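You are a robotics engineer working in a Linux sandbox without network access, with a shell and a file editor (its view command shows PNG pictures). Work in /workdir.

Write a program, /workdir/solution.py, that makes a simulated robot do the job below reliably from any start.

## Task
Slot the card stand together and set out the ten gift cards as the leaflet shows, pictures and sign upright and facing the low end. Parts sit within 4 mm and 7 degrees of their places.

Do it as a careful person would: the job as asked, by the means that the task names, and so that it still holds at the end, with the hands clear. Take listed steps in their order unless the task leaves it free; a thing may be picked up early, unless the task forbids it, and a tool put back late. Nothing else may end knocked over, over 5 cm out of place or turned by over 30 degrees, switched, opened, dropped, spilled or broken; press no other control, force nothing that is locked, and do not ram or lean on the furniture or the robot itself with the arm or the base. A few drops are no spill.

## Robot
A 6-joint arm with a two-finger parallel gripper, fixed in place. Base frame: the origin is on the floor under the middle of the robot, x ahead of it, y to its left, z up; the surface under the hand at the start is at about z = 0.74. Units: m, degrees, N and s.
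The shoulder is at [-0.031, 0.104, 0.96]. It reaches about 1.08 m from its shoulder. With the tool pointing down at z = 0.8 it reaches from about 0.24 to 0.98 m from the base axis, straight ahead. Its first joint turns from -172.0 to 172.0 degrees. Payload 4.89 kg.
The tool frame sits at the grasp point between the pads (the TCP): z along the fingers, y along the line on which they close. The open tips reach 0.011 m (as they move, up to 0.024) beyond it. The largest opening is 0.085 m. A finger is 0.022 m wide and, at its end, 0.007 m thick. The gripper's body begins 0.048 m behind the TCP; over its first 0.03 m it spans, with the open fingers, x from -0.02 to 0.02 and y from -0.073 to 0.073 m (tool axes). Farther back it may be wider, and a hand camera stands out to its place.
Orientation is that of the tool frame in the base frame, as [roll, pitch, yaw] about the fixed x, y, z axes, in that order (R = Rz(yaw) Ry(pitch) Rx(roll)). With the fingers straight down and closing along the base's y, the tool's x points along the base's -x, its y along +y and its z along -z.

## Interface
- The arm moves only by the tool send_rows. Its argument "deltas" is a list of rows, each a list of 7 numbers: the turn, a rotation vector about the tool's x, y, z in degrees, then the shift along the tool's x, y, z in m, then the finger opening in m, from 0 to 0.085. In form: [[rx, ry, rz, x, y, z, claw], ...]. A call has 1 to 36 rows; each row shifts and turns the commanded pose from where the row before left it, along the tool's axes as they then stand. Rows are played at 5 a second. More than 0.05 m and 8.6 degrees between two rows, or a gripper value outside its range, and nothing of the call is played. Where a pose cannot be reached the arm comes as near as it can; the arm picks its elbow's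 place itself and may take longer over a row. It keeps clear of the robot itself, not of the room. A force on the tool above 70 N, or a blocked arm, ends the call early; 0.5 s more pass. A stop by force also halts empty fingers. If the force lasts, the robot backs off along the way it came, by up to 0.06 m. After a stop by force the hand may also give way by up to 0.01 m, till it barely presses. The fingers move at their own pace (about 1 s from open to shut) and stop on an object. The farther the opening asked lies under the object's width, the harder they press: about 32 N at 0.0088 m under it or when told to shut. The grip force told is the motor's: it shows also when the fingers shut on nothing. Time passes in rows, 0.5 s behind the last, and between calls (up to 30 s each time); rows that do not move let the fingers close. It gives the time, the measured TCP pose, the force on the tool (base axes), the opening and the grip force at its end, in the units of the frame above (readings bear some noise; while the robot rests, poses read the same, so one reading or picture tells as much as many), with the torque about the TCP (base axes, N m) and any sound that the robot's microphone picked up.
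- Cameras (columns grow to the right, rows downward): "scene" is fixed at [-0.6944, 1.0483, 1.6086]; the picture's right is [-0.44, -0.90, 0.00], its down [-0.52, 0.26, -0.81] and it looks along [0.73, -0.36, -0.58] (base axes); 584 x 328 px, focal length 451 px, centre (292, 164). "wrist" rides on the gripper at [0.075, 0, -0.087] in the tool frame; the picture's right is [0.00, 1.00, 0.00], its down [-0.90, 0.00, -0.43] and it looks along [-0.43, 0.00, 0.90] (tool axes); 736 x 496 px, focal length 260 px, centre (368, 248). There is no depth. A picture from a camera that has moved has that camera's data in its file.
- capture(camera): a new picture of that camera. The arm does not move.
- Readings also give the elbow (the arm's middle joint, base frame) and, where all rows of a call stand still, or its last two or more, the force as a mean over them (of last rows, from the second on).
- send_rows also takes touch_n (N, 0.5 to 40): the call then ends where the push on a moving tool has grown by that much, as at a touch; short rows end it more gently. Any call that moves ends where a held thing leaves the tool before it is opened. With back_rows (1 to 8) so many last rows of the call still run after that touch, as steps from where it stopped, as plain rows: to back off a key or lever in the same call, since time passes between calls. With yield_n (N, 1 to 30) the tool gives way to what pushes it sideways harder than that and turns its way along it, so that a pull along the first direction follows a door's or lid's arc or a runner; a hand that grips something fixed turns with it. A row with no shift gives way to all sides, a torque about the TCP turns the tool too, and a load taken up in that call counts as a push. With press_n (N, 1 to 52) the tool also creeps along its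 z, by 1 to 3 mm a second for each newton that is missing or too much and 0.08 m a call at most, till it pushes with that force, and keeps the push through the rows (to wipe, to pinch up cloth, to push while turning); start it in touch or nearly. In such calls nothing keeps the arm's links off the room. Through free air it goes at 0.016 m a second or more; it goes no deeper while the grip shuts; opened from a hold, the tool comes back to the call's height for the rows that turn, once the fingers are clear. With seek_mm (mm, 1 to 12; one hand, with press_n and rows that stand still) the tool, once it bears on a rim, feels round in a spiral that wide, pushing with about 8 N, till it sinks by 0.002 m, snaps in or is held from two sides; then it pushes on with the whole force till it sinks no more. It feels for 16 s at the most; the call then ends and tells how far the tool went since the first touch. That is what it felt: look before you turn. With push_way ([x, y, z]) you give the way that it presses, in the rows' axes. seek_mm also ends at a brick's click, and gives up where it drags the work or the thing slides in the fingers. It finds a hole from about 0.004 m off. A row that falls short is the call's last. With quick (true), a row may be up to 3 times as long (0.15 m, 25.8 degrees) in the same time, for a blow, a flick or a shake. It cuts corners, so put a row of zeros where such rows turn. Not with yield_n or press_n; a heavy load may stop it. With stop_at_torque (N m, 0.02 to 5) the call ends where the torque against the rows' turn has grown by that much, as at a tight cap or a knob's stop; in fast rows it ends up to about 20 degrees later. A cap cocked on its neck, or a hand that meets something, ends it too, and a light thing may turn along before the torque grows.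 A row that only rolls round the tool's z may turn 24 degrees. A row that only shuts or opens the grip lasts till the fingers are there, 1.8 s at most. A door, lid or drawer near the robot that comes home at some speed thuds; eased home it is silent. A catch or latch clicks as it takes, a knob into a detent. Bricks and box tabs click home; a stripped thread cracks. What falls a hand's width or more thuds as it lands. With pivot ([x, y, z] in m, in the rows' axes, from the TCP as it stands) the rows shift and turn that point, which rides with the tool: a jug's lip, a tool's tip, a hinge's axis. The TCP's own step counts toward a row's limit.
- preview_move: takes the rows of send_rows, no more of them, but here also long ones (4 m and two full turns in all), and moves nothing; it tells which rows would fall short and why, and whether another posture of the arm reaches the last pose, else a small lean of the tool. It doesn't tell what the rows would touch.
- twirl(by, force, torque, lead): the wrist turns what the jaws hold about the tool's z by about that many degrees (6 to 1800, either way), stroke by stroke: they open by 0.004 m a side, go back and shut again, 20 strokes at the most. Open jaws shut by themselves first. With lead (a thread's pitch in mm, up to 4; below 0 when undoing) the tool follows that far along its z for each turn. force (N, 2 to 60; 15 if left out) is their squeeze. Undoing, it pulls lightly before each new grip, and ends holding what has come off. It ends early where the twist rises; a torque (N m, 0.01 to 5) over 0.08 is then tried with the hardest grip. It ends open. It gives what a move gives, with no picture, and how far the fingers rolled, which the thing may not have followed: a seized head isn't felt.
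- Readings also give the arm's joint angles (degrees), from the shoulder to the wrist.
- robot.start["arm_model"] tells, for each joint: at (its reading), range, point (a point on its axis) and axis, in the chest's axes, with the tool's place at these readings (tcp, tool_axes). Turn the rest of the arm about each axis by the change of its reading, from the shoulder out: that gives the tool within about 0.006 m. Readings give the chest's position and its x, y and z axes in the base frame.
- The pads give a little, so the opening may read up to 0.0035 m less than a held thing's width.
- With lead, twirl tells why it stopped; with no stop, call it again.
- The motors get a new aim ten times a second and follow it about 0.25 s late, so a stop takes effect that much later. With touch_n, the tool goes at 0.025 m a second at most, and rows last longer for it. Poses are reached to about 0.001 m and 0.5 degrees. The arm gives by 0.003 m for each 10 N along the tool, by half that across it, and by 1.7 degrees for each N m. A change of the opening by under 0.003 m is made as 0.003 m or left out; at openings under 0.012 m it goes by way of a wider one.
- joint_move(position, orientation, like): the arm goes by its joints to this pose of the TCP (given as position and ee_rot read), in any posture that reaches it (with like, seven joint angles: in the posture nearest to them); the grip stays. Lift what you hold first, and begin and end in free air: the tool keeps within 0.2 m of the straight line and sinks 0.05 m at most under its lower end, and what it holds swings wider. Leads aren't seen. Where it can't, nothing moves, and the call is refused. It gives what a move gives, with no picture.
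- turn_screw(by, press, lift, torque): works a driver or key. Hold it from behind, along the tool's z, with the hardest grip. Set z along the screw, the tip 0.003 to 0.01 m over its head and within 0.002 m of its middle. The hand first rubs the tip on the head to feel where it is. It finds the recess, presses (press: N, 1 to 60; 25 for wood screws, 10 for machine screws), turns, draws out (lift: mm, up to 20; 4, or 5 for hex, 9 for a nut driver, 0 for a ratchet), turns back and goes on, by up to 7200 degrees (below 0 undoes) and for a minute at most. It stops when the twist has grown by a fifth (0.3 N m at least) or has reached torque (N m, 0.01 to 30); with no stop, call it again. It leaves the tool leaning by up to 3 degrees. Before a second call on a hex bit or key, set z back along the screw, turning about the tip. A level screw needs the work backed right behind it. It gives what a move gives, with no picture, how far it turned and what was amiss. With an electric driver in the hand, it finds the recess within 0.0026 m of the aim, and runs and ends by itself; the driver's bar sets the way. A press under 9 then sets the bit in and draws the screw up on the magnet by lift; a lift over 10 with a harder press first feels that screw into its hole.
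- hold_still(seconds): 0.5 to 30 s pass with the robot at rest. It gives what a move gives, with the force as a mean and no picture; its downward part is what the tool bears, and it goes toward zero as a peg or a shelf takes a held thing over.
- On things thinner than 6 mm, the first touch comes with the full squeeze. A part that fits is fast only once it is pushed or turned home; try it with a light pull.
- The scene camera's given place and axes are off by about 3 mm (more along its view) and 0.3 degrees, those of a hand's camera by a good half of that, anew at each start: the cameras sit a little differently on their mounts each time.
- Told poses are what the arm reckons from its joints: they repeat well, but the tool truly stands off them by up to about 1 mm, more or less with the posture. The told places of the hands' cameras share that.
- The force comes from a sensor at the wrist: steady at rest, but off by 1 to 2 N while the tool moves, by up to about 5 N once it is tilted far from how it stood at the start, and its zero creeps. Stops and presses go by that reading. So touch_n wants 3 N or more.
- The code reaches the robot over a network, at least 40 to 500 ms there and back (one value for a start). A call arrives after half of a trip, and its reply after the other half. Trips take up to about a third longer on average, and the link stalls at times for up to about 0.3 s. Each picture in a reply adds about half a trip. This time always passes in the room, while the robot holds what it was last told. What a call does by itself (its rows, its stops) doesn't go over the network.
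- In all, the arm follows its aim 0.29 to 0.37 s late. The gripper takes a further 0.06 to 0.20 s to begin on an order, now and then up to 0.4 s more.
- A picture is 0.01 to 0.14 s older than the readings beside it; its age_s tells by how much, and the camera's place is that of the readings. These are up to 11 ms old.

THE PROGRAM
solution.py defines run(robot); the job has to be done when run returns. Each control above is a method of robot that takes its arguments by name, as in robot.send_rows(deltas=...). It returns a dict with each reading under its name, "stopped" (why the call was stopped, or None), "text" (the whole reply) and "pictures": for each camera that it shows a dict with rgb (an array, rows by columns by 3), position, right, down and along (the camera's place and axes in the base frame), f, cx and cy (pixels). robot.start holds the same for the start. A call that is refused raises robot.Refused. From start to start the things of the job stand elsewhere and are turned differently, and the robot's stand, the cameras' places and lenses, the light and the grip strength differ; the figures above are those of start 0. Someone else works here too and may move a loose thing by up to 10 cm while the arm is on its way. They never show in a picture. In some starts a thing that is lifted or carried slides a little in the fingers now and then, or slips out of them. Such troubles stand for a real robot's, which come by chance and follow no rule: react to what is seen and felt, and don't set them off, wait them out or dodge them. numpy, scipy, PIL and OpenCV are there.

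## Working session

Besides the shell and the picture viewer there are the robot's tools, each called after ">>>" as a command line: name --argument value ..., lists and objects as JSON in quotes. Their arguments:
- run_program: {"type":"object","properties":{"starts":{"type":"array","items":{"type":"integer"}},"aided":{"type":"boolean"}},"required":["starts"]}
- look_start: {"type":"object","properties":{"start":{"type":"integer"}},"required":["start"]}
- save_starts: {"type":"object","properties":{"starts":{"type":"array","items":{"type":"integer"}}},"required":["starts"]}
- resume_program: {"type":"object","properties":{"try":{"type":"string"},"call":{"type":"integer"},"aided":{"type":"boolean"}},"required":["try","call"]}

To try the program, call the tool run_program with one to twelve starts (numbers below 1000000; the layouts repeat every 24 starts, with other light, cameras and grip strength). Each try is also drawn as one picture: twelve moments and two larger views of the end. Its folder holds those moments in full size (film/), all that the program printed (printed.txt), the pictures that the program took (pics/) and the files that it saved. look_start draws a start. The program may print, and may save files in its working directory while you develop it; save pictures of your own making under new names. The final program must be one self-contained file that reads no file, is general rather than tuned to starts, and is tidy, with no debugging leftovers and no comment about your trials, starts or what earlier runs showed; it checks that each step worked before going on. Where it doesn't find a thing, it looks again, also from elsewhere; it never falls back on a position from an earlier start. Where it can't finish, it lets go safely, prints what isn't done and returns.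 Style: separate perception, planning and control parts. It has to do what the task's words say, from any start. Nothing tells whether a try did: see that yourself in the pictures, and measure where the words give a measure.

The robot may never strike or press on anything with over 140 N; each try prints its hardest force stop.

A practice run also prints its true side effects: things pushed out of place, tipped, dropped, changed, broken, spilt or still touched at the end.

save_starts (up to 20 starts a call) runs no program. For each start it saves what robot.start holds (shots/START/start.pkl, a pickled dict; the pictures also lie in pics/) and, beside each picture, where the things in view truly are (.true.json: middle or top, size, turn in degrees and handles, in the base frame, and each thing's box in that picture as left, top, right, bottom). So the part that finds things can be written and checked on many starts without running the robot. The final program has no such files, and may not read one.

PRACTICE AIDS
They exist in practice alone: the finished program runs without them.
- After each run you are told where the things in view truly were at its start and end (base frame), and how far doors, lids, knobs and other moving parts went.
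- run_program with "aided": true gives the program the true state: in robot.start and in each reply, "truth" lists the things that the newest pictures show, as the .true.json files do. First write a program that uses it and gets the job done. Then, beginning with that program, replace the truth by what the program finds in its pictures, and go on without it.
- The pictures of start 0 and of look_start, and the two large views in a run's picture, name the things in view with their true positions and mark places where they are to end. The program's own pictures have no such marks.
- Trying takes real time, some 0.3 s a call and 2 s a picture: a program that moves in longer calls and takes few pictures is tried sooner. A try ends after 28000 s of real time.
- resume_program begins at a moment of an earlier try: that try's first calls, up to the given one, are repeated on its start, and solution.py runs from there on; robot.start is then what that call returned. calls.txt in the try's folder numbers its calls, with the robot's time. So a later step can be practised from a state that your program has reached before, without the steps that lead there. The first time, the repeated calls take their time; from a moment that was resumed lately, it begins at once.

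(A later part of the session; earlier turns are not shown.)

```bash
cd /workdir && ls && wc -l src/*.py dev/*.py && cat build.sh && cat src/m1_geometry.py src/m2_kit.py
```

```text
__pycache__
build.sh
dev
pics
runs
sheet.py
shots
solution.py
src
src_v1
start0
tab.py
view
   157 src/m1_geometry.py
   208 src/m2_kit.py
   513 src/m3_perception.py
   333 src/m4_planning.py
   102 src/m5_control.py
   343 src/m6_job.py
    88 dev/ba.py
  1313 dev/core.py
    58 dev/exp1.py
    61 dev/exp2.py
    27 dev/fit1.py
    22 dev/fit2.py
    10 dev/fit3.py
    77 dev/hooks.py
    13 dev/leafpos.py
    43 dev/lg.py
    50 dev/lib0.py
    10 dev/m2.py
    10 dev/mont.py
     8 dev/ov.py
    13 dev/plot.py
     6 dev/resume.py
     2 dev/resume_state.py
     1 dev/start6.py
    34 dev/t_col.py
    30 dev/t_col2.py
    18 dev/t_drop.py
    19 dev/t_faces.py
    21 dev/t_hunt.py
    24 dev/t_inhand.py
    16 dev/t_inhand2.py
    21 dev/t_inhand3.py
    27 dev/t_lab.py
    17 dev/t_meas.py
    30 dev/t_plan.py
    15 dev/t_rails.py
    13 dev/t_tray.py
     7 dev/tail_level.py
    30 dev/tail_slips.py
    26 dev/tools.py
  3816 total
#!/bin/bash
# usage: build.sh [tail files...]
cd /workdir; cat src/m[1-5]*.py > dev/core.py; cat dev/core.py "$@" > solution.py; python3 -m py_compile solution.py
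"""Builds the gift card stand of the leaflet and fills it.

Lengths are in mm and angles in degrees; a pose is a 4 x 4 matrix.  The kit's frame has its origin
on the middle of the base board's top, x to the right and y toward the stand's high end.
"""
import collections
import functools
import itertools
import re

import cv2
import numpy as np
from scipy.ndimage import gaussian_filter1d, map_coordinates
from scipy.optimize import linear_sum_assignment
from scipy.spatial.transform import Rotation

# ======================================================================================
# Geometry
# ======================================================================================

X, Y, Z = np.eye(3)

# Boxes at a pose, with the colours that they show; room that is merely kept clear has none.
Solid = collections.namedtuple("Solid", "pose boxes colours")


def pose_of(rotation=np.eye(3), position=(0, 0, 0)):
    pose = np.eye(4)
    pose[:3, :3], pose[:3, 3] = rotation, position
    return pose


def shift(x=0.0, y=0.0, z=0.0):
    return pose_of(position=(x, y, z))


def turn(axis, angle):
    return twist(np.r_[0, 0, 0, axis * angle])


def twist(step):
    """The pose of six numbers: a shift and a rotation vector."""
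    return pose_of(cv2.Rodrigues(np.radians(np.asarray(step[3:], float)))[0], step[:3])


def twist_of(pose):
    return np.r_[pose[:3, 3], Rotation.from_matrix(pose[:3, :3]).as_rotvec(degrees=True)]


def inverse(pose):
    return pose_of(pose[:3, :3].T, -pose[:3, :3].T @ pose[:3, 3])


def apply(pose, points):
    return np.asarray(points, float) @ pose[:3, :3].T + pose[:3, 3]


def difference(reference, pose):
    """Where a pose stands in the frame of another, as a shift and a rotation vector."""
    return twist_of(inverse(reference) @ pose)


def raised(pose, height):
    return shift(z=height) @ pose


def heading(pose):
    """The turn about the vertical that is left of a pose when its lean is taken out."""
    return np.degrees(np.arctan2(pose[1, 0] - pose[0, 1], pose[0, 0] + pose[1, 1]))


def upright(pose):
    return shift(*pose[:3, 3]) @ turn(Z, heading(pose))


def slant(axis):
    """The angle between a unit vector and the vertical."""
    return np.degrees(np.arccos(np.clip(axis[2], -1, 1)))


def wrap(angle):
    return (angle + 180.0) % 360.0 - 180.0


def box(x, y, z):
    """An axis-parallel box from its three ranges, as its lowest and highest corner."""
    return np.sort(np.array([x, y, z], float), axis=1).T


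def corners_of(boxes):
    return np.array([list(itertools.product(*block.T)) for block in boxes])


def hidden(eye, points, solids):
    """Which points are behind one of the solids, seen from eye."""
    covered = np.zeros(len(points), bool)
    for pose, boxes, colours in solids:
        if colours:
            local = inverse(pose)
            origin = apply(local, eye)
            ray = (apply(local, points) - origin)[:, None, :] + 1e-9
            near, far = (boxes[:, 0] + 0.1 - origin) / ray, (boxes[:, 1] - 0.1 - origin) / ray
            enter, leave = np.minimum(near, far).max(2), np.maximum(near, far).min(2)
            covered |= ((enter < leave) & (enter < 1) & (leave > 0)).any(1)
    return covered


def distances(points, solids, reach=10.0):
    """The distance from each point to the nearest solid, up to reach; below zero inside one."""
    least = np.full(len(points), reach)
    extent = corners_of([np.array([points.min(0), points.max(0)])])[0]
    for pose, boxes, _ in solids:
        into = inverse(pose)
        bounds = apply(into, extent)
        near = boxes[(boxes[:, 0] < bounds.max(0) + reach).all(1) & (boxes[:, 1] > bounds.min(0) - reach).all(1)]
        local = apply(into, points) if len(near) else None
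        for low, high in near:
            outside = np.maximum(low - local, local - high)
            gap = np.linalg.norm(np.maximum(outside, 0), axis=1) + np.minimum(outside.max(1), 0)
            least = np.minimum(least, gap)
    return least


def clearance(points, solids, reach=10.0):
    return distances(points, solids, reach).min()


def skin(solids, spacing):
    """Points all over the faces of the solids."""
    points = []
    for pose, boxes, _ in solids:
        for low, high in boxes:
            ticks = [np.linspace(a, b, int(np.ceil((b - a) / spacing)) + 1) for a, b in zip(low, high)]
            grid = np.stack(np.meshgrid(*ticks), -1).reshape(-1, 3)
            points.append(apply(pose, grid[((grid == low) | (grid == high)).any(1)]))
    return np.concatenate(points)


def tiles_of(boxes, size):
    """Tiles that cover the outside of a set of boxes: their middles, and their normals times their areas."""
    def within(points, blocks):
        return ((points[:, None] > blocks[:, 0]) & (points[:, None] < blocks[:, 1])).all(2).any(1)

    middles, normals = [], []
    for i, block in enumerate(boxes):
        counts = np.ceil((block[1] - block[0]) / size).astype(int)
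        pitch = (block[1] - block[0]) / counts
        for axis, end in itertools.product(range(3), range(2)):
            ticks = [low + (np.arange(n) + 0.5) * step for low, n, step in zip(block[0], counts, pitch)]
            ticks[axis] = [block[end, axis]]
            points, normal = np.array(list(itertools.product(*ticks))), np.eye(3)[axis] * (2 * end - 1)
            points = points[~within(points + 0.01 * normal, boxes) & ~within(points - 0.01 * normal, boxes[:i])]
            middles.append(points)
            normals.append(np.tile(normal * pitch.prod() / pitch[axis], (len(points), 1)))
    return np.concatenate(middles), np.concatenate(normals)


# ======================================================================================
# The kit: its parts, its tray and its leaflet
# ======================================================================================

class Shape:
    """A rigid body: boxes that fill it, and the edges by which it is recognised.

    An edge is (start, end, inward, contrast).  Inward points into the face that the edge bounds;
    contrast is 1 where that face is the brighter side, -1 where it is darker, 0 if either.
    Inside the box named printed its faces may show other colours than its own.
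    """

    def __init__(self, boxes, edges, printed=np.zeros((2, 3)), tile=8.0):
        self.boxes, self.edges = np.array(boxes, float), list(edges)
        self.start, self.end, self.inward, self.contrast = (
            np.array([edge[i] for edge in edges], float) for i in range(4))
        self.tiles, self.normals = tiles_of(self.boxes, tile)
        self.plain = ~((self.tiles > printed[0]) & (self.tiles < printed[1])).all(1)
        self.middle = np.average(self.tiles, axis=0, weights=np.linalg.norm(self.normals, axis=1))
        self.skin = skin([Solid(np.eye(4), self.boxes, ())], 6.0)

    def turned(self, axis, angle):
        """A turn about its middle."""
        return shift(*self.middle) @ turn(axis, angle) @ shift(*-self.middle)

    def flips(self):
        return [np.eye(4), *(self.turned(axis, 180) for axis in (X, Y, Z))]


def outline(corners, normal, contrast):
    """The edges of a face whose corners run anticlockwise about its normal."""
    corners = np.array(corners, float)
    return [(a, b, np.cross(normal, b - a) / np.linalg.norm(b - a), contrast)
            for a, b in zip(corners, np.roll(corners, -1, axis=0))]


def rectangle(x, y, z, length, width, contrast):
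    corners = [(x + i * length / 2, y + j * width / 2, z) for i, j in ((-1, -1), (1, -1), (1, 1), (-1, 1))]
    return outline(corners, Z, contrast)


def plate_edges(profile, thickness):
    """The edges of a plate that stands in the x-z plane."""
    front = np.array([(x, -thickness / 2, z) for x, z in profile])
    back = front + Y * thickness
    across = [(a, b, Z, 0) for a, b in zip(front, back)]
    return outline(front, -Y, 0) + outline(back[::-1], Y, 0) + across


def plain_plate(width, thickness, height, **options):
    profile = [(-width / 2, 0), (width / 2, 0), (width / 2, height), (-width / 2, height)]
    return Shape([box((-width / 2, width / 2), (-thickness / 2, thickness / 2), (0, height))],
                 plate_edges(profile, thickness), **options)


PLATE = 6.0                         # thickness of the sides and the sign
SIDE_X, SIDE_Y, SIGN_Y = 100.0, 11.0, -74.0     # the board's slots
TAB_LENGTH, TAB_DEPTH = 90.0, 8.5
STEPS = ((-47.0, 18.0), (0.0, 60.0), (47.0, 102.0))     # middle and height of each step
NOTCH_WIDTH, NOTCH_DEPTH = 25.0, 6.0                    # in each step
RAIL_LENGTH, RAIL_WIDTH, RAIL_HEIGHT, RAIL_NOTCH = 286.0, 24.0, 20.0, 4.0
SLOT_PITCH, SLOT_LENGTH, SLOT_MOUTH, SLOT_DEPTH = 69.0, 66.0, 5.5, 13.0
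SOCKET_X, SOCKET_WIDTH, SOCKET_DEPTH = 127.0, 8.8, 13.0
CARD_WIDTH, CARD_THICKNESS, CARD_HEIGHT = 64.0, 2.0, 89.0
SIGN_LENGTH, SIGN_HEIGHT, SIGN_DEPTH = 160.0, 34.0, 9.0
STEM = 7.8
MAT_Z, TABLE_Z = -12.0, -27.0
MAT_X, MAT_Y = (-393.0, 393.0), (-212.0, 94.0)
SURFACE_HEIGHT = 740.0              # the table's top in the base frame, roughly


def board_shape():
    edges = rectangle(0, 0, 0, 250, 172, 1) + rectangle(0, SIGN_Y, 0, 161.3, 7.2, -1)
    for x in (-SIDE_X, SIDE_X):
        edges += rectangle(x, SIDE_Y, 0, 7.1, 91.3, -1)
    return Shape([box((-125, 125), (-86, 86), (MAT_Z, 0))], edges, tile=20.0)


def side_shape():
    """Origin in the middle of the shoulder over the tab, x toward the high end."""
    ends, half = (-70.0, -23.3, 23.3, 70.0), PLATE / 2
    boxes = [box((-TAB_LENGTH / 2, TAB_LENGTH / 2), (-half, half), (-TAB_DEPTH, 1))]
    top = []
    for (middle, height), low, high in zip(STEPS, ends, ends[1:]):
        left, right, floor = middle - NOTCH_WIDTH / 2, middle + NOTCH_WIDTH / 2, height - NOTCH_DEPTH
        top += [(low, height), (left, height), (left, floor), (right, floor), (right, height), (high, height)]
        boxes += [box((low, ends[-1]), (-half, half), (0, floor)), box((low, left), (-half, half), (0, height)),
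                  box((right, ends[-1]), (-half, half), (0, height))]
    tab = TAB_LENGTH / 2
    bottom = [(ends[0], 0), (-tab, 0), (-tab, -TAB_DEPTH), (tab, -TAB_DEPTH), (tab, 0), (ends[-1], 0)]
    return Shape(boxes, plate_edges(bottom + top[::-1], PLATE))


def slot_places(count):
    return (np.arange(count) - (count - 1) / 2) * SLOT_PITCH


def rail_shape(slots, sockets):
    """Origin in the middle of the top face, x along the rail."""
    edges = rectangle(0, 0, 0, RAIL_LENGTH, RAIL_WIDTH, 1)
    for x in slot_places(slots):
        edges += rectangle(x, 0, 0, SLOT_LENGTH, SLOT_MOUTH, -1)
    for x in (-SOCKET_X, SOCKET_X) if sockets else ():
        edges += rectangle(x, 0, 0, SOCKET_WIDTH, SOCKET_WIDTH, -1)
    half_length, half_width = RAIL_LENGTH / 2, RAIL_WIDTH / 2
    return Shape([box((-half_length, half_length), (-half_width, half_width), (-RAIL_HEIGHT, 0))], edges, tile=12.0)


def topper_shape():
    """Origin under the stem, the wings along x."""
    wing = [(4, 56.5), (7, 53.7), (10.5, 52.8), (14.5, 54.5), (17.2, 59), (17.4, 64), (15.7, 69), (20.3, 77.5),
            (21.7, 82.5), (20, 87), (16.5, 88.5), (10, 85.8), (5, 80.5), (1.5, 75)]
    stem = plain_plate(STEM, STEM, 64.5)
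    wings = plate_edges(wing + [(-x, z) for x, z in wing[::-1]], PLATE)
    half = PLATE / 2
    boxes = [stem.boxes[0], box((-15.5, 15.5), (-half, half), (56.5, 75))]
    boxes += [box((8 * side, 19.5 * side), (-half, half), (76, 84)) for side in (-1, 1)]
    return Shape(boxes, stem.edges + [edge for edge in wings[:-2 * len(wing)] if edge[0][0] * edge[1][0] > 0], tile=5.0)


BOARD, SIDE, TOPPER = board_shape(), side_shape(), topper_shape()
CARD = plain_plate(CARD_WIDTH, CARD_THICKNESS, CARD_HEIGHT, printed=box((-26, 26), (-2, 2), (8, 82)))
SIGN = plain_plate(SIGN_LENGTH, PLATE, SIGN_HEIGHT)
RAIL_HOLES = {"socket rail": (3, True), "four slot rail": (4, False), "three slot rail": (3, False)}
RAILS = {name: rail_shape(*holes) for name, holes in RAIL_HOLES.items()}
BLANK_RAIL = Shape(RAILS["socket rail"].boxes, [
    (a - Z * RAIL_HEIGHT, b - Z * RAIL_HEIGHT, *rest)
    for a, b, *rest in plain_plate(RAIL_LENGTH, RAIL_WIDTH, RAIL_HEIGHT).edges], tile=12.0)

# The tray's holders, as the poses of the parts that stand in them.
SIDE_HOLDERS = (shift(-88, -164.5, 0), shift(88, -164.5, 0) @ turn(Z, 180))
CARD_HOLDERS = tuple(shift(x, -183 + 62 * row, -9) for x in (-235, -335) for row in range(5))
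TOPPER_HOLDERS = (shift(368.6, 11, -9), shift(368.6, 72, -9))
SIGN_HOLDER = shift(370, -121.7, -9) @ turn(Z, -90)

# Colours by their hue: the logarithms of red over green and of blue over green.
HUES = {"blue": (-0.31, 0.24), "green": (-0.21, -0.30), "red": (0.75, -0.12), "orange": (0.44, -0.61),
        "teal": (-0.64, -0.04), "purple": (0.22, 0.38), "pink": (0.29, 0.08), "yellow": (0.12, -0.70),
        "white": (0.02, -0.02), "black": (0.05, -0.04), "mat": (-0.18, -0.02), "wood": (0.12, -0.25),
        "brown": (0.34, -0.42)}
ANY, WOOD, PRINT = tuple(HUES), ("wood",), ("white", "pink", "wood")
BOARD_COLOUR = np.array([0.98, 0.85, 0.665])

FIXTURES = (
    ([box(MAT_X, MAT_Y, (TABLE_Z, MAT_Z))], ("mat",)),
    ([box((MAT_X[0] - 6, MAT_X[1] + 6), (MAT_Y[0] - 6, MAT_Y[1] + 6), (TABLE_Z, MAT_Z - 0.01))], ("wood", "brown")),
    ([box((-135, 135), (-20, 20), (MAT_Z, -2)), box((-20, 20), (-96, 96), (MAT_Z, -2))], ("red", "pink")),
    ([box((358, 382), (-210, -32), (MAT_Z, 0))]
     + [box((x - 54, x + 54), (-177, -152), (MAT_Z, 0)) for x in (-88, 88)]
     + [box((-378, -193), (y - 10, y + 10), (MAT_Z, 0)) for y in range(-183, 66, 62)]
     + [box((356, 381), (y - 12.5, y + 12.5), (MAT_Z, 4)) for y in (11, 72)], WOOD),
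    ([box((-520, 440), (-243, 115), (-60, TABLE_Z))], ("white",)),
    ([box((-900, 600), (-250, 500), (-60, TABLE_Z - 0.01))], ANY),
    # The room of the leaflet, which leans behind the tray.
    ([box((-320, 320), (y, y + 30), (TABLE_Z, TABLE_Z + 1.1 * (y - 100))) for y in range(130, 400, 30)], ()))
WALL_X = 590.0


def fixtures(kit):
    return [Solid(kit, np.array(boxes), colours) for boxes, colours in FIXTURES]


# The leaflet's steps 3 to 8: the rails from the top step down, and their cards from left to right.
LEAFLET = (("socket rail", ("red", "black", "white")),
           ("four slot rail", ("blue", "purple", "orange", "teal")),
           ("three slot rail", ("pink", "green", "yellow")))
CARD_COLOURS = [colour for _, colours in LEAFLET for colour in colours]


# ======================================================================================
# The gripper
# ======================================================================================

FINGERS_DOWN = turn(X, 180)


def tip_reach(opening):
    """How far the finger tips stand beyond the TCP."""
    return np.sqrt(57.5 ** 2 - (opening / 2 - 5.5) ** 2) - 33.3


def link(start, end, half_width, radius):
    """A bar of the finger linkage between two joints (y, z)."""
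    run = np.subtract(end, start)
    pose = shift(0, *start) @ turn(X, np.degrees(np.arctan2(run[1], run[0])))
    return pose, box((-half_width, half_width), (-radius, np.linalg.norm(run) + radius), (-radius, radius))[None]


def gripper_solids(tool, opening):
    face, tip = opening / 2, tip_reach(opening)
    swing = np.arcsin((face - 5.5) / 57.5)
    elbow = (30.6 + 31.7 * np.cos(0.58 - swing), -83.5 + 31.7 * np.sin(0.58 - swing))
    finger = [(np.eye(4), np.array([box((-11, 11), (face, face + 7.5), (tip - 38, tip)),
                                    box((-8, 8), (face, face + 14), (tip - 48, tip - 6))])),
              link((face + 7.5, tip - 44), (13, -77), 19.5, 6.5),
              link((face + 25.5, tip - 51), elbow, 14, 5.5), link(elbow, (30, -83), 8, 8)]
    body = np.array([box((-20, 20), (-24, 24), (-70, -48)), box((-38, 38), (-42, 42), (-240, -66))])
    fingers = [Solid(tool @ turn(Z, angle) @ pose, boxes, ANY) for angle in (0, 180) for pose, boxes in finger]
    return [*fingers, Solid(tool, body, ANY)]


@functools.lru_cache(maxsize=None)
def hand_points(opening):
    """Points all over the gripper and its camera, in the tool's frame."""
    camera = Solid(np.eye(4), box((38, 100), (-22, 22), (-125, -75))[None], ())
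    return skin([*gripper_solids(np.eye(4), opening), camera], 7.0)
```

```bash
cd /workdir && cat src/m3_perception.py
```

```text
# ======================================================================================
# Perception: cameras and the fitting of shapes to pictures
# ======================================================================================

LINEAR_LIGHT = (np.arange(256, dtype=np.float32) / 255) ** 2.2


def white_of(rgb):
    """The colour of white in a picture: that of its bright, nearly grey parts."""
    colours = rgb[::3, ::3].reshape(-1, 3).astype(np.float32) + 1
    greyish = colours[(colours.min(1) > 0.78 * colours.max(1)) & (colours.min(1) > 70)]
    if len(greyish) < 200:
        return np.full(3, np.percentile(colours, 90))
    return np.median(greyish[greyish.sum(1) >= np.percentile(greyish.sum(1), 40)], axis=0)


def bits_of(colours):
    return sum(1 << ANY.index(colour) for colour in set(colours))


class View:
    """A picture with its camera's pose; for the hand's camera also the tool's pose and opening."""

    def __init__(self, picture, tool=None, opening=None, white=None):
        self.rgb = np.ascontiguousarray(picture["rgb"][..., :3], np.uint8)
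        axes = np.stack([picture["right"], picture["down"], picture["along"]], axis=1)
        self.camera = pose_of(Rotation.from_matrix(axes).as_matrix(), np.array(picture["position"]) * 1000)
        self.focal, self.centre = picture["f"], np.array([picture["cx"], picture["cy"]]) - 0.5
        self.tool, self.opening = tool, opening
        self.white = white_of(self.rgb) if white is None else white

    def gripper(self):
        """The gripper as far as it may hide things, with a margin."""
        solids = gripper_solids(self.tool, self.opening) if self.tool is not None else []
        return [solid._replace(boxes=solid.boxes + [[-1.5], [1.5]]) for solid in solids]

    def project(self, points, camera=None):
        """The pixels and depths of points of the base frame."""
        local = apply(inverse(self.camera if camera is None else camera), points)
        depth = local[..., 2]
        return self.focal * local[..., :2] / np.maximum(depth, 1.0)[..., None] + self.centre, depth

    def shows(self, points, solids=(), margin=6):
        """Which points lie in the picture, with neither the gripper nor the solids in front."""
        pixels, depth = self.project(points)
        seen = (depth > 20) & (pixels > margin).all(-1) & (pixels < 2 * self.centre - margin).all(-1)
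        seen[seen] = ~hidden(self.camera[:3, 3], points[seen], [*solids, *self.gripper()])
        return seen

    def colours(self, pixels):
        """The picture between its pixels, in linear light."""
        light = LINEAR_LIGHT[self.rgb]
        where = [pixels[..., 1], pixels[..., 0]]
        return np.stack([map_coordinates(light[..., c], where, order=1, mode="nearest") for c in range(3)], -1)

    def shades(self, points):
        """The colours seen at points of the base frame, with white as 1."""
        return self.colours(self.project(points)[0]) ** (1 / 2.2) * 255 / self.white

    def hues(self):
        """The nearest of the kit's colours at every second pixel, as a bit."""
        shade = np.log(cv2.GaussianBlur(self.rgb, (0, 0), 0.7)[::2, ::2] / self.white + 0.03)
        hue = shade[..., None, [0, 2]] - shade[..., None, [1]]
        distance = np.linalg.norm(hue - np.array(list(HUES.values())), axis=-1)
        dark = shade.mean(-1) < np.log(0.36)
        distance[dark, ANY.index("white")] = distance[~dark, ANY.index("black")] = np.inf
        return 1 << distance.argmin(-1)

    def render(self, solids):
        """The depth and the colour bits that the solids and the gripper give to every second pixel."""
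        rows, columns = self.hues.shape
        pixels = np.stack(np.meshgrid(np.arange(columns), np.arange(rows)), -1) * 2
        rays = np.dstack([(pixels - self.centre) / self.focal, np.ones((rows, columns))])
        depths, expected = np.full((rows, columns), np.inf), np.full((rows, columns), bits_of(ANY))
        for pose, boxes, colours in [*solids, *self.gripper()]:
            local = inverse(pose) @ self.camera
            for block, corners, depth in zip(boxes, *self.project(apply(pose, corners_of(boxes)))):
                if not colours or depth.max() < 1:
                    continue
                low, high = np.clip([corners.min(0) / 2, corners.max(0) / 2 + 2], 0, 9999).astype(int)
                window = np.s_[low[1]:high[1], low[0]:high[0]] if depth.min() > 1 else np.s_[:, :]
                ray = rays[window] @ local[:3, :3].T + 1e-9
                near, far = (block[0] - local[:3, 3]) / ray, (block[1] - local[:3, 3]) / ray
                enter, leave = np.minimum(near, far).max(-1), np.maximum(near, far).min(-1)
                hit = (enter < leave) & (enter > 0) & (enter < depths[window])
                depths[window][hit], expected[window][hit] = enter[hit], bits_of(colours)
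        return depths, expected

    def plan(self, frame, x_range, y_range, cell):
        """The picture redrawn on the x-y plane of a frame, and which of its cells are in sight."""
        x, y = np.meshgrid(np.arange(*x_range, cell), np.arange(*y_range, cell))
        points = apply(frame, np.stack([x, y, np.zeros_like(x)], -1))
        pixels = self.project(points)[0].astype(np.float32)
        image = cv2.remap(self.rgb, pixels[..., 0], pixels[..., 1], cv2.INTER_LINEAR).astype(np.float32)
        coarse = points[::4, ::4]
        seen = self.shows(coarse.reshape(-1, 3), margin=2).reshape(coarse.shape[:2]).astype(np.uint8)
        seen = cv2.resize(cv2.erode(seen, np.ones((3, 3))), None, fx=4, fy=4, interpolation=cv2.INTER_NEAREST)
        return image, seen[:x.shape[0], :x.shape[1]] > 0


class EdgeMarks:
    """Points along those edges of a shape that a view should show."""

    def __init__(self, view, shape, pose, solids, spacing=6.0):
        length = np.linalg.norm(shape.end - shape.start, axis=1)
        depth = np.maximum(view.project(apply(pose, (shape.start + shape.end) / 2))[1], 80)
        counts = np.maximum(np.round(length * view.focal / depth / spacing), 1).astype(int)
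        edge = np.repeat(np.arange(len(counts)), counts)
        share = np.concatenate([(np.arange(n) + 0.5) / n for n in counts])
        run = (shape.end - shape.start)[edge] / length[edge, None]
        points = shape.start[edge] + run * (share * length[edge])[:, None]
        pixels = view.project(apply(pose, points))[0]
        along = view.project(apply(pose, points + run))[0] - pixels
        scale = np.linalg.norm(along, axis=1) + 1e-9
        across = np.stack([along[:, 1], -along[:, 0]], 1) / scale[:, None]
        inward = view.project(apply(pose, points + shape.inward[edge]))[0] - pixels
        across *= np.where((across * inward).sum(1) < 0, -1, 1)[:, None]
        keep = np.minimum(share, 1 - share) * length[edge] * scale > 1.5
        keep &= view.shows(apply(pose, points), [*solids, Solid(pose, shape.boxes, ANY)])
        self.view, self.edge, self.points, self.pixels = view, edge[keep], points[keep], pixels[keep]
        self.across, self.contrast = across[keep], shape.contrast[edge][keep]
        self.axis = np.abs(run[keep]).argmax(1)

    def match(self, reach):
        """Finds, within reach pixels across each edge, the step in the picture that it belongs to."""
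        offsets = np.arange(-reach - 2, reach + 2.01, 0.25)
        along = self.across[:, ::-1] * (1, -1)
        probes = (self.pixels[:, None, None] + self.across[:, None, None] * offsets[:, None, None]
                  + along[:, None, None] * np.array([-1.0, 0.0, 1.0])[:, None])
        profile = self.view.colours(probes).mean(2)
        slope = gaussian_filter1d(profile, 2.5, axis=1, order=1) * 4
        steepness = np.linalg.norm(slope, axis=2)
        steepness *= self.contrast[:, None] * slope[..., 0] >= 0
        level = np.linalg.norm(gaussian_filter1d(profile, 4, axis=1), axis=2)
        strength = (steepness / (level + 0.03))[:, 1:-1]
        peak = (steepness[:, 1:-1] >= steepness[:, :-2]) & (steepness[:, 1:-1] > steepness[:, 2:])
        peak &= (np.abs(offsets[1:-1]) <= reach) & (strength > 0.05)
        merit = peak * np.sqrt(strength) * np.exp(-0.5 * (offsets[1:-1] / (0.7 * reach)) ** 2)
        best, rows = merit.argmax(1) + 1, np.arange(len(merit))
        before, at, after = (steepness[rows, best + i] for i in (-1, 0, 1))
        offset = offsets[best] + 0.125 * (before - after) / np.minimum(before - 2 * at + after, -1e-9)
        self.found = merit.any(1)
        self.target = self.pixels + self.across * np.where(self.found, offset, 0)[:, None]
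        return self

    def misfit(self, pose, camera=None):
        """How far, in pixels, each point of the shape at this pose is from its matched step."""
        pixels = self.view.project(apply(pose, self.points), camera)[0]
        return np.where(self.found, ((pixels - self.target) * self.across).sum(1), 9.0)


def robust_solve(misfit, start, spread, tolerance):
    """Gauss-Newton on pixel misfits, with a prior of the given spread around zero on each unknown."""
    values, noise = np.array(start, float), 0.5
    for _ in range(6):
        residual = misfit(values)
        jacobian = np.stack([(misfit(values + 0.01 * e) - residual) / 0.01 for e in np.eye(len(values))], 1)
        weighted = jacobian.T / (1 + (residual / tolerance) ** 2) / noise ** 2
        normal = weighted @ jacobian + np.diag(1 / spread ** 2)
        values -= np.linalg.solve(normal, weighted @ residual + values / spread ** 2)
    return values


class Fit:
    """A shape's pose as found in pictures.

    share is the part of its edge points that bear it out, support that of the worst direction.
    """

    def __init__(self, pose, marks):
        self.pose, self.marks = pose, marks
        agree = np.concatenate([np.abs(m.misfit(pose)) < 0.9 for m in marks])
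        axis = np.concatenate([m.axis for m in marks])
        groups = [agree[axis == i] for i in range(3)]
        self.support = min((group.mean() for group in groups if len(group) >= 7), default=0.0)
        self.share = agree.mean() if len(agree) >= 12 else 0.0


def fit_shape(views, shape, guess, spread, solids=(), reaches=(5, 3, 2, 2), start=None, pivot=(0, 0, 0)):
    """Moves a shape from the guess (or from start) until its edges lie on those of the pictures.

    spread tells how far off the guess may be, along and about the shape's axes through pivot.
    """
    base, back = guess @ shift(*pivot), shift(*-np.array(pivot, float))
    values = np.zeros(6) if start is None else difference(base, start @ shift(*pivot))
    for reach in reaches:
        marks = [EdgeMarks(view, shape, base @ twist(values) @ back, solids).match(reach) for view in views]
        values = robust_solve(lambda v: np.concatenate([m.misfit(base @ twist(v) @ back) for m in marks]),
                              values, np.array(spread, float), reach / 5)
    return Fit(base @ twist(values) @ back, marks)


def search_shape(view, shape, guess, moves, solids=(), blur=1.2):
    """Of the poses guess @ move, the one at which the shape's edges meet the most contrast."""
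    marks = EdgeMarks(view, shape, guess, solids, spacing=8.0)
    if len(marks.points) < 8:
        return guess
    image = cv2.GaussianBlur(np.log(view.rgb + np.float32(25)), (0, 0), blur)
    slope_x, slope_y = (cv2.Sobel(image, cv2.CV_32F, i, 1 - i) * blur / 8 for i in (1, 0))
    scores = []
    for move in moves:
        pixels = view.project(apply(guess @ move, marks.points))[0]
        column, row = np.clip(np.round(pixels), 0, 2 * view.centre - 1).astype(int).T
        slope = slope_x[row, column] * marks.across[:, :1] + slope_y[row, column] * marks.across[:, 1:]
        steepness = np.linalg.norm(slope, axis=1) * (marks.contrast * slope[:, 0] >= 0)
        scores.append(np.mean(steepness / (steepness + 0.12)))
    return guess @ moves[int(np.argmax(scores))]


def grid_of_moves(pivot=(0, 0, 0), **ranges):
    """All combinations of shifts x, y, z and turns rx, ry, rz, each given as (limit, step)."""
    ticks = [np.arange(-ranges[k][0], ranges[k][0] + 1e-6, ranges[k][1]) if k in ranges else [0.0]
             for k in ("x", "y", "z", "rx", "ry", "rz")]
    there = shift(*pivot)
    back = inverse(there)
    return [there @ twist(step) @ back for step in itertools.product(*ticks)]


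def calibrate(views, board, solids):
    """The board's pose and the error of the hand camera's mount, from views at several angles."""
    told = [view.camera for view in views]
    spread = np.array([20, 20, 20, 0.02, 0.02, 5, 1.5, 1.5, 2.0, 0.2, 0.2, 0.2])
    values = np.zeros(12)
    for reach in (7, 5, 3, 2, 2):
        marks = [EdgeMarks(view, BOARD, board @ twist(values[:6]), solids).match(reach) for view in views]

        def misfit(v):
            return np.concatenate([m.misfit(board @ twist(v[:6]), camera @ twist(v[6:]))
                                   for m, camera in zip(marks, told)])

        values = robust_solve(misfit, values, spread, reach / 5)
        for view, camera in zip(views, told):
            view.camera = camera @ twist(values[6:])
    return Fit(board @ twist(values[:6]), marks), twist(values[6:])


# ======================================================================================
# Perception: finding things without a good guess
# ======================================================================================

def match_turned(image, template, anchor, angles):
    """Correlates an image with a template at each angle: the best score and angle of each cell.

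    anchor is the template's cell (column, row) that the result refers to.
    """
    radius = int(np.hypot(*np.maximum(anchor, np.subtract(template.shape[::-1], anchor)))) + 1
    best, best_angle = np.full(image.shape, -np.inf, np.float32), np.zeros(image.shape)
    for angle in angles:
        matrix = cv2.getRotationMatrix2D(tuple(map(float, anchor)), -float(angle), 1.0)
        matrix[:, 2] += radius - np.array(anchor)
        kernel = cv2.warpAffine(template, matrix, (2 * radius + 1, 2 * radius + 1))
        score = cv2.filter2D(image, -1, kernel, borderType=cv2.BORDER_CONSTANT)
        best_angle[score > best] = angle
        best = np.maximum(best, score)
    return best, best_angle


def find_tray(views):
    """The kit's frame, roughly, from the green mat with the board on it; and how well it matches."""
    cell, extent = 6.0, (-1200.0, 1200.0)
    level = shift(z=SURFACE_HEIGHT - TABLE_Z + MAT_Z)
    votes, counts = 0.0, 0.0
    for view in views:
        image, seen = view.plan(level, extent, extent, cell)
        red, green, blue = np.moveaxis(image / view.white + 0.02, -1, 0)
        mat = (green > 1.08 * red) & (blue < 1.08 * green) & (blue > 0.95 * red) & (green > 0.2)
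        votes, counts = votes + np.where(mat, 1.0, -0.2) * seen, counts + seen
    x, y = np.meshgrid(np.arange(-450, 451, cell), np.arange(-258, 145, cell))
    on_mat = (x > MAT_X[0]) & (x < MAT_X[1]) & (y > MAT_Y[0]) & (y < MAT_Y[1])
    on_board = (np.abs(x) < 125) & (np.abs(y) < 86)
    template = np.where(on_board, -2.0, np.where(on_mat, 1.0, -1.0)).astype(np.float32)
    template = (template - template.mean()) / (on_mat & ~on_board).sum()
    image = (votes / np.maximum(counts, 1)).astype(np.float32)
    score, angle = match_turned(image, template, (450 / cell, 258 / cell), np.arange(0, 360, 3))
    row, column = np.unravel_index(score.argmax(), score.shape)
    origin = shift(extent[0] + column * cell, extent[0] + row * cell, SURFACE_HEIGHT - TABLE_Z)
    return origin @ turn(Z, angle[row, column]), score.max()


def find_board(view, guess):
    coarse = search_shape(view, BOARD, guess, grid_of_moves(x=(36, 4), y=(36, 4), rz=(6, 1.5)), blur=2.5)
    return fit_shape([view], BOARD, coarse, (10, 10, 10, 0.05, 0.05, 3), reaches=(8, 5, 3, 2))


def is_wood(colours):
    """Which colours, with white as 1, are those of the pale wood's lit faces."""
    red, green, blue = np.moveaxis(colours + 0.02, -1, 0)
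    return (red > 1.25 * blue) & (red > green) & (red < 1.5 * green) & (red > 0.4)


def read_rail(view, pose, names, solids):
    """Which rail lies along the pose's x axis, and where: the best (agreement, name, pose).

    The rails are told apart by the dark slots and sockets on their middle line.
    """
    along = np.arange(-260.0, 260.1)
    points = apply(pose, [[(x, y, 0) for y in (-8.5, -1.5, 0.0, 1.5, 8.5)] for x in along])
    seen = view.shows(points.reshape(-1, 3), solids).reshape(-1, 5).all(1)
    colours = view.shades(points)
    wood, light = is_wood(colours[:, [0, 4]]).mean(1), colours.sum(-1)
    dimming = 1 - light[:, 1:4].min(1) / (light[:, [0, 4]].min(1) + 0.01)
    dark, black = np.clip((dimming - 0.03) / 0.2, 0, 1), np.clip((dimming - 0.15) / 0.3, 0, 1)
    x = np.abs(np.arange(-160.0, 160.1))
    inside, best = x < RAIL_LENGTH / 2, (0.0, None, pose)
    for name in names:
        slots, sockets = RAIL_HOLES[name]
        slot = (np.abs(x[:, None] - slot_places(slots)) < SLOT_LENGTH / 2).any(1)
        socket = sockets & (np.abs(x - SOCKET_X) < SOCKET_WIDTH / 2)
        wrong = sum(np.correlate(found * seen, expected * 1.0) for found, expected in (
            (1 - wood, inside), (wood, ~inside), (1 - dark, slot), (1 - black, socket), (black, inside & ~slot & ~socket)))
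        visible = np.correlate(seen * 1.0, np.ones_like(x))
        agreement = (1 - wrong / np.maximum(visible, 1)) * (visible > 200)
        place = agreement.argmax()
        best = max(best, (agreement[place], name, pose @ shift(place - 100.0)), key=lambda entry: entry[0])
    return best


def find_rails(view, kit, names, solids):
    """The poses of the rails that lie on the mat in a view, by name."""
    cell, x_range, y_range = 3.0, (-450.0, 600.0), (-420.0, 270.0)
    level = kit @ shift(z=MAT_Z + RAIL_HEIGHT)
    image, seen = view.plan(level, x_range, y_range, cell)
    wood = np.where(seen, is_wood(image / view.white), 0.3).astype(np.float32)
    x, y = np.meshgrid(np.arange(-156, 157, cell), np.arange(-27, 28, cell))
    inside = (np.abs(x) < RAIL_LENGTH / 2) & (np.abs(y) < RAIL_WIDTH / 2)
    template = np.where(inside, 1 / inside.sum(), -1 / (~inside).sum()).astype(np.float32)
    score, angle = match_turned(wood, template, (156 / cell, 27 / cell), np.arange(0, 180, 2))
    found, moves, shape = [], grid_of_moves(y=(9, 1), rz=(2.5, 0.5)), RAILS["three slot rail"]
    while score.max() > 0.25 and len(found) < 8:
        row, column = np.unravel_index(score.argmax(), score.shape)
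        guess = level @ shift(x_range[0] + column * cell, y_range[0] + row * cell) @ turn(Z, angle[row, column])
        run = turn(Z, angle[row, column])[:2, 0] * RAIL_LENGTH / 2 / cell
        cv2.line(score, *(np.round((column, row) + sign * run).astype(int).tolist() for sign in (-1, 1)), 0.0, 12)
        found.append(read_rail(view, search_shape(view, shape, guess, moves, solids), names, solids))
    rails = {}
    found.sort(key=lambda entry: entry[0])
    for agreement, name, pose in found:
        if agreement > 0.8:
            fit = fit_shape([view], RAILS[name], pose, (3, 2, 0.3, 0.2, 0.05, 1), solids, reaches=(3, 2, 2))
            if fit.support > 0.65:
                rails[name] = fit.pose
    return rails


def board_white(views, board, solids):
    """The colour of white for the hand's camera, from that of the bare board."""
    points = apply(board, BOARD.tiles[(BOARD.normals[:, 2] > 0)])
    colours = [view.shades(points[view.shows(points, solids)]) * view.white for view in views]
    return np.median(np.concatenate(colours), axis=0) / BOARD_COLOUR


def hues_at(view, points, solids):
    """The colour bits at those of the points that a view shows."""
    column, row = np.round(view.project(points[view.shows(points, solids)])[0] / 2).astype(int).T
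    return view.hues[row, column]


def name_cards(view, holders, solids):
    """The colour of the card in each holder, and the share of its border that shows it, at the least."""
    border = CARD.tiles[CARD.plain & (CARD.tiles[:, 1] < -0.9) & (CARD.tiles[:, 2] > 50)]
    shares = np.zeros((len(holders), len(CARD_COLOURS)))
    for lean in (-6, -4, -2, 0, 3, 6):
        cards = [Solid(holder @ turn(X, lean), CARD.boxes, ANY) for holder in holders]
        for i, card in enumerate(cards):
            hues = hues_at(view, apply(card.pose, border), [*solids, *cards])
            found = [(hues == bits_of([colour])).sum() / max(len(hues), 6) for colour in CARD_COLOURS]
            shares[i] = np.maximum(shares[i], found)
    rows, columns = linear_sum_assignment(-shares)
    return [CARD_COLOURS[i] for i in columns], shares[rows, columns].min()


class Evidence:
    """What pictures say for and against a thing of certain colours, the main one first, being at a place.

    A pixel speaks for it if it has such a colour and the known solids don't account for that; it
    speaks against it if it shows just what the known solids would show without the thing.
    """

    def __init__(self, views, colours, solids):
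        self.layers = []
        for view in views:
            depths, expected = view.render(solids)
            for axis in (0, 1):
                expected = np.bitwise_or.reduce([np.roll(expected, step, axis) for step in (-1, 0, 1)])
            main, own, explained = (view.hues & bits > 0 for bits in (bits_of(colours[:1]), bits_of(colours), expected))
            blobs = cv2.blur((own & ~explained).astype(np.float32), (3, 3)) > 0.5
            values = np.where(explained, np.select([main, own], [0.0, -0.3], -1.0), own & blobs)
            self.layers.append((view, np.pad(depths, 1), np.pad(values, 1)))

    def at(self, points):
        """For each view: its camera's place, the evidence at the points, and whether they are in sight."""
        for view, depths, values in self.layers:
            pixels, depth = view.project(points)
            cells = np.clip(pixels / 2 + 1.5, 0, np.array(values.shape[::-1]) - 1).astype(int)
            seen = (depth > 20) & (depth < depths[cells[..., 1], cells[..., 0]] + 1.0)
            yield view.camera[:3, 3], values[cells[..., 1], cells[..., 0]] * seen, seen

    def weigh(self, shape, poses):
        """The evidence for the shape at each pose, and the area that it is drawn from."""
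        rotations = np.swapaxes(poses[:, :3, :3], 1, 2)
        points, normals = shape.tiles @ rotations + poses[:, None, :3, 3], shape.normals @ rotations
        total, area = 0.0, 0.0
        for eye, value, seen in self.at(points):
            rays = eye - points
            size = np.maximum((normals * rays).sum(-1), 0) / np.linalg.norm(rays, axis=-1)
            total += (size * np.where(shape.plain, value, np.maximum(value, 0))).sum(1)
            area += (size * seen * np.where(shape.plain, 1.0, 0.5)).sum(1)
        return total, area

    def share(self, shape, pose):
        """The evidence for the shape at one pose, from -1 to about 1."""
        total, area = self.weigh(shape, pose[None])
        return total[0] / max(area[0], 200.0)

    def best(self, shape, poses):
        return poses[self.weigh(shape, np.array(poses))[0].argmax()]


def hunt(evidence, shape, kit, place, count=4):
    """The likeliest poses of a shape that may lie any way up near a place in the kit's frame."""
    random = np.random.default_rng(0)
    ticks = np.arange(-240, 241, 8.0)
    cells = np.stack(np.meshgrid(place[0] + ticks, place[1] + ticks, np.arange(TABLE_Z + 2, 200, 6.0)), -1)
    cells = apply(kit, cells.reshape(-1, 3))
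    votes = sum(value for _, value, _ in evidence.at(cells))
    cells = cells[np.argsort(-votes - random.random(len(votes)) * 0.5)[:600]]

    def poses_of(rotations, middles):
        poses = np.tile(np.eye(4), (len(middles), 1, 1))
        poses[:, :3, :3], poses[:, :3, 3] = rotations, middles - rotations @ shape.middle
        return poses

    seeds = 3000
    angles = random.uniform(-180, 180, (seeds, 3))
    angles[::2, :2] = random.integers(4, size=(seeds // 2, 2)) * 90
    rotations = Rotation.from_euler("xyz", angles, degrees=True).as_matrix()
    offsets = shape.middle - shape.tiles[random.integers(len(shape.tiles), size=seeds)]
    middles = cells[random.integers(len(cells), size=seeds)] + (rotations @ offsets[..., None])[..., 0] * 0.7
    scores = evidence.weigh(shape, poses_of(rotations, middles))[0]
    radii = np.sqrt(np.square(shape.tiles - shape.middle).mean(0))
    levers = np.sqrt(np.square(radii).sum() - np.square(radii))
    for kept, tries, step in ((200, 2, 8.0), (80, 4, 5.0), (30, 10, 2.5), (12, 24, 1.0)):
        order = np.argsort(-scores)[:kept]
        rotations, middles, scores = rotations[order], middles[order], scores[order]
        for _ in range(18):
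            moves = random.normal(size=(kept, tries, 6)) * (random.random((kept, tries, 6)) < 0.4) * step
            spins = Rotation.from_rotvec(moves[..., 3:].reshape(-1, 3) / levers).as_matrix()
            turned = rotations[:, None] @ spins.reshape(kept, tries, 3, 3)
            moved = middles[:, None] + (rotations[:, None] @ moves[..., :3, None])[..., 0]
            tried = evidence.weigh(shape, poses_of(turned.reshape(-1, 3, 3), moved.reshape(-1, 3)))[0]
            tried = tried.reshape(kept, tries)
            better = np.flatnonzero(tried.max(1) > scores)
            best = tried.argmax(1)[better]
            rotations[better], middles[better] = turned[better, best], moved[better, best]
            scores[better] = tried[better, best]
    return poses_of(rotations, middles)[np.argsort(-scores)[:count]]


def find_loose(views, shape, colours, solids, kit, place):
    """The fit of a shape that may lie any way up near a place, and the evidence for it."""
    evidence, best = Evidence(views, colours, solids), (-np.inf, None, 0.0)
    for pose in hunt(evidence, shape, kit, place):
        for reaches in ((7, 5, 3, 2), (3, 2, 2)):
            fit = fit_shape(views, shape, pose, (6, 6, 6, 8, 8, 8), solids, reaches, pivot=shape.middle)
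            total = evidence.weigh(shape, fit.pose[None])[0][0]
            if total * fit.share ** 2 > best[0]:
                best = total * fit.share ** 2, fit, evidence.share(shape, fit.pose)
    return best[1:]


def face_of(views, shape, pose, solids):
    """The print on a plate's front, from the view that shows the most of it; NaN where it doesn't."""
    low, high = shape.boxes[0]
    x, z = np.meshgrid(np.arange(low[0] + 5, high[0] - 4.9), np.arange(low[2] + 5, high[2] - 4.9))
    points = apply(pose, np.stack([x, np.full_like(x, low[1]), z], -1))
    best = (0.15, np.full((*x.shape, 3), np.nan))
    for view in views:
        ray = view.camera[:3, 3] - points.mean((0, 1))
        seen = view.shows(points.reshape(-1, 3), solids).reshape(x.shape)
        merit = seen.mean() * -pose[:3, 1] @ ray / np.linalg.norm(ray)
        if merit > best[0]:
            best = merit, np.where(seen[..., None], cv2.GaussianBlur(np.log(view.shades(points) + 0.1), (0, 0), 1.2), np.nan)
    return best[1]


def likeness(face, known):
    """The correlation of two prints, lessened if the first is faint; None if too little of them was seen."""
    both = ~np.isnan(face + known).any(-1)
    if both.mean() < 0.3:
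        return None
    first, second = (image[both] - image[both].mean(0) for image in (face, known))
    return (first * second).mean() / (max(first.std(), 0.4 * second.std()) * second.std())


def orient(views, shape, pose, known, solids):
    """The pose of a printed plate turned so that it agrees with its known print; and whether that was seen."""
    poses = [pose @ flip for flip in shape.flips()]
    scores = [likeness(face_of(views, shape, flipped, solids), known) for flipped in poses]
    note('      orient', scores)
    best = max(range(4), key=lambda i: 0.3 if scores[i] is None else scores[i])
    return poses[best], scores[best] is not None and scores[best] > 0.3


def orient_rail(views, shape, pose, solids):
    """The pose of a rail rolled so that its slots are where they are seen, or else underneath."""
    rolls = [pose @ shape.turned(X, angle) for angle in (0, 90, 180, 270)]
    fits = [fit_shape(views, BLANK_RAIL, roll, (4, 3, 3, 8, 1, 1), solids, (3, 2, 2), pivot=shape.middle) for roll in rolls]
    fits = [fit_shape(views, shape, fit.pose, (3, 1, 1, 2, 0.5, 0.5), solids, (3, 2, 2), pivot=shape.middle) for fit in fits]
    best = max(fits, key=lambda fit: fit.share)
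    return best.pose if best.share > 0.65 else min(rolls, key=lambda roll: roll[2, 2])
```

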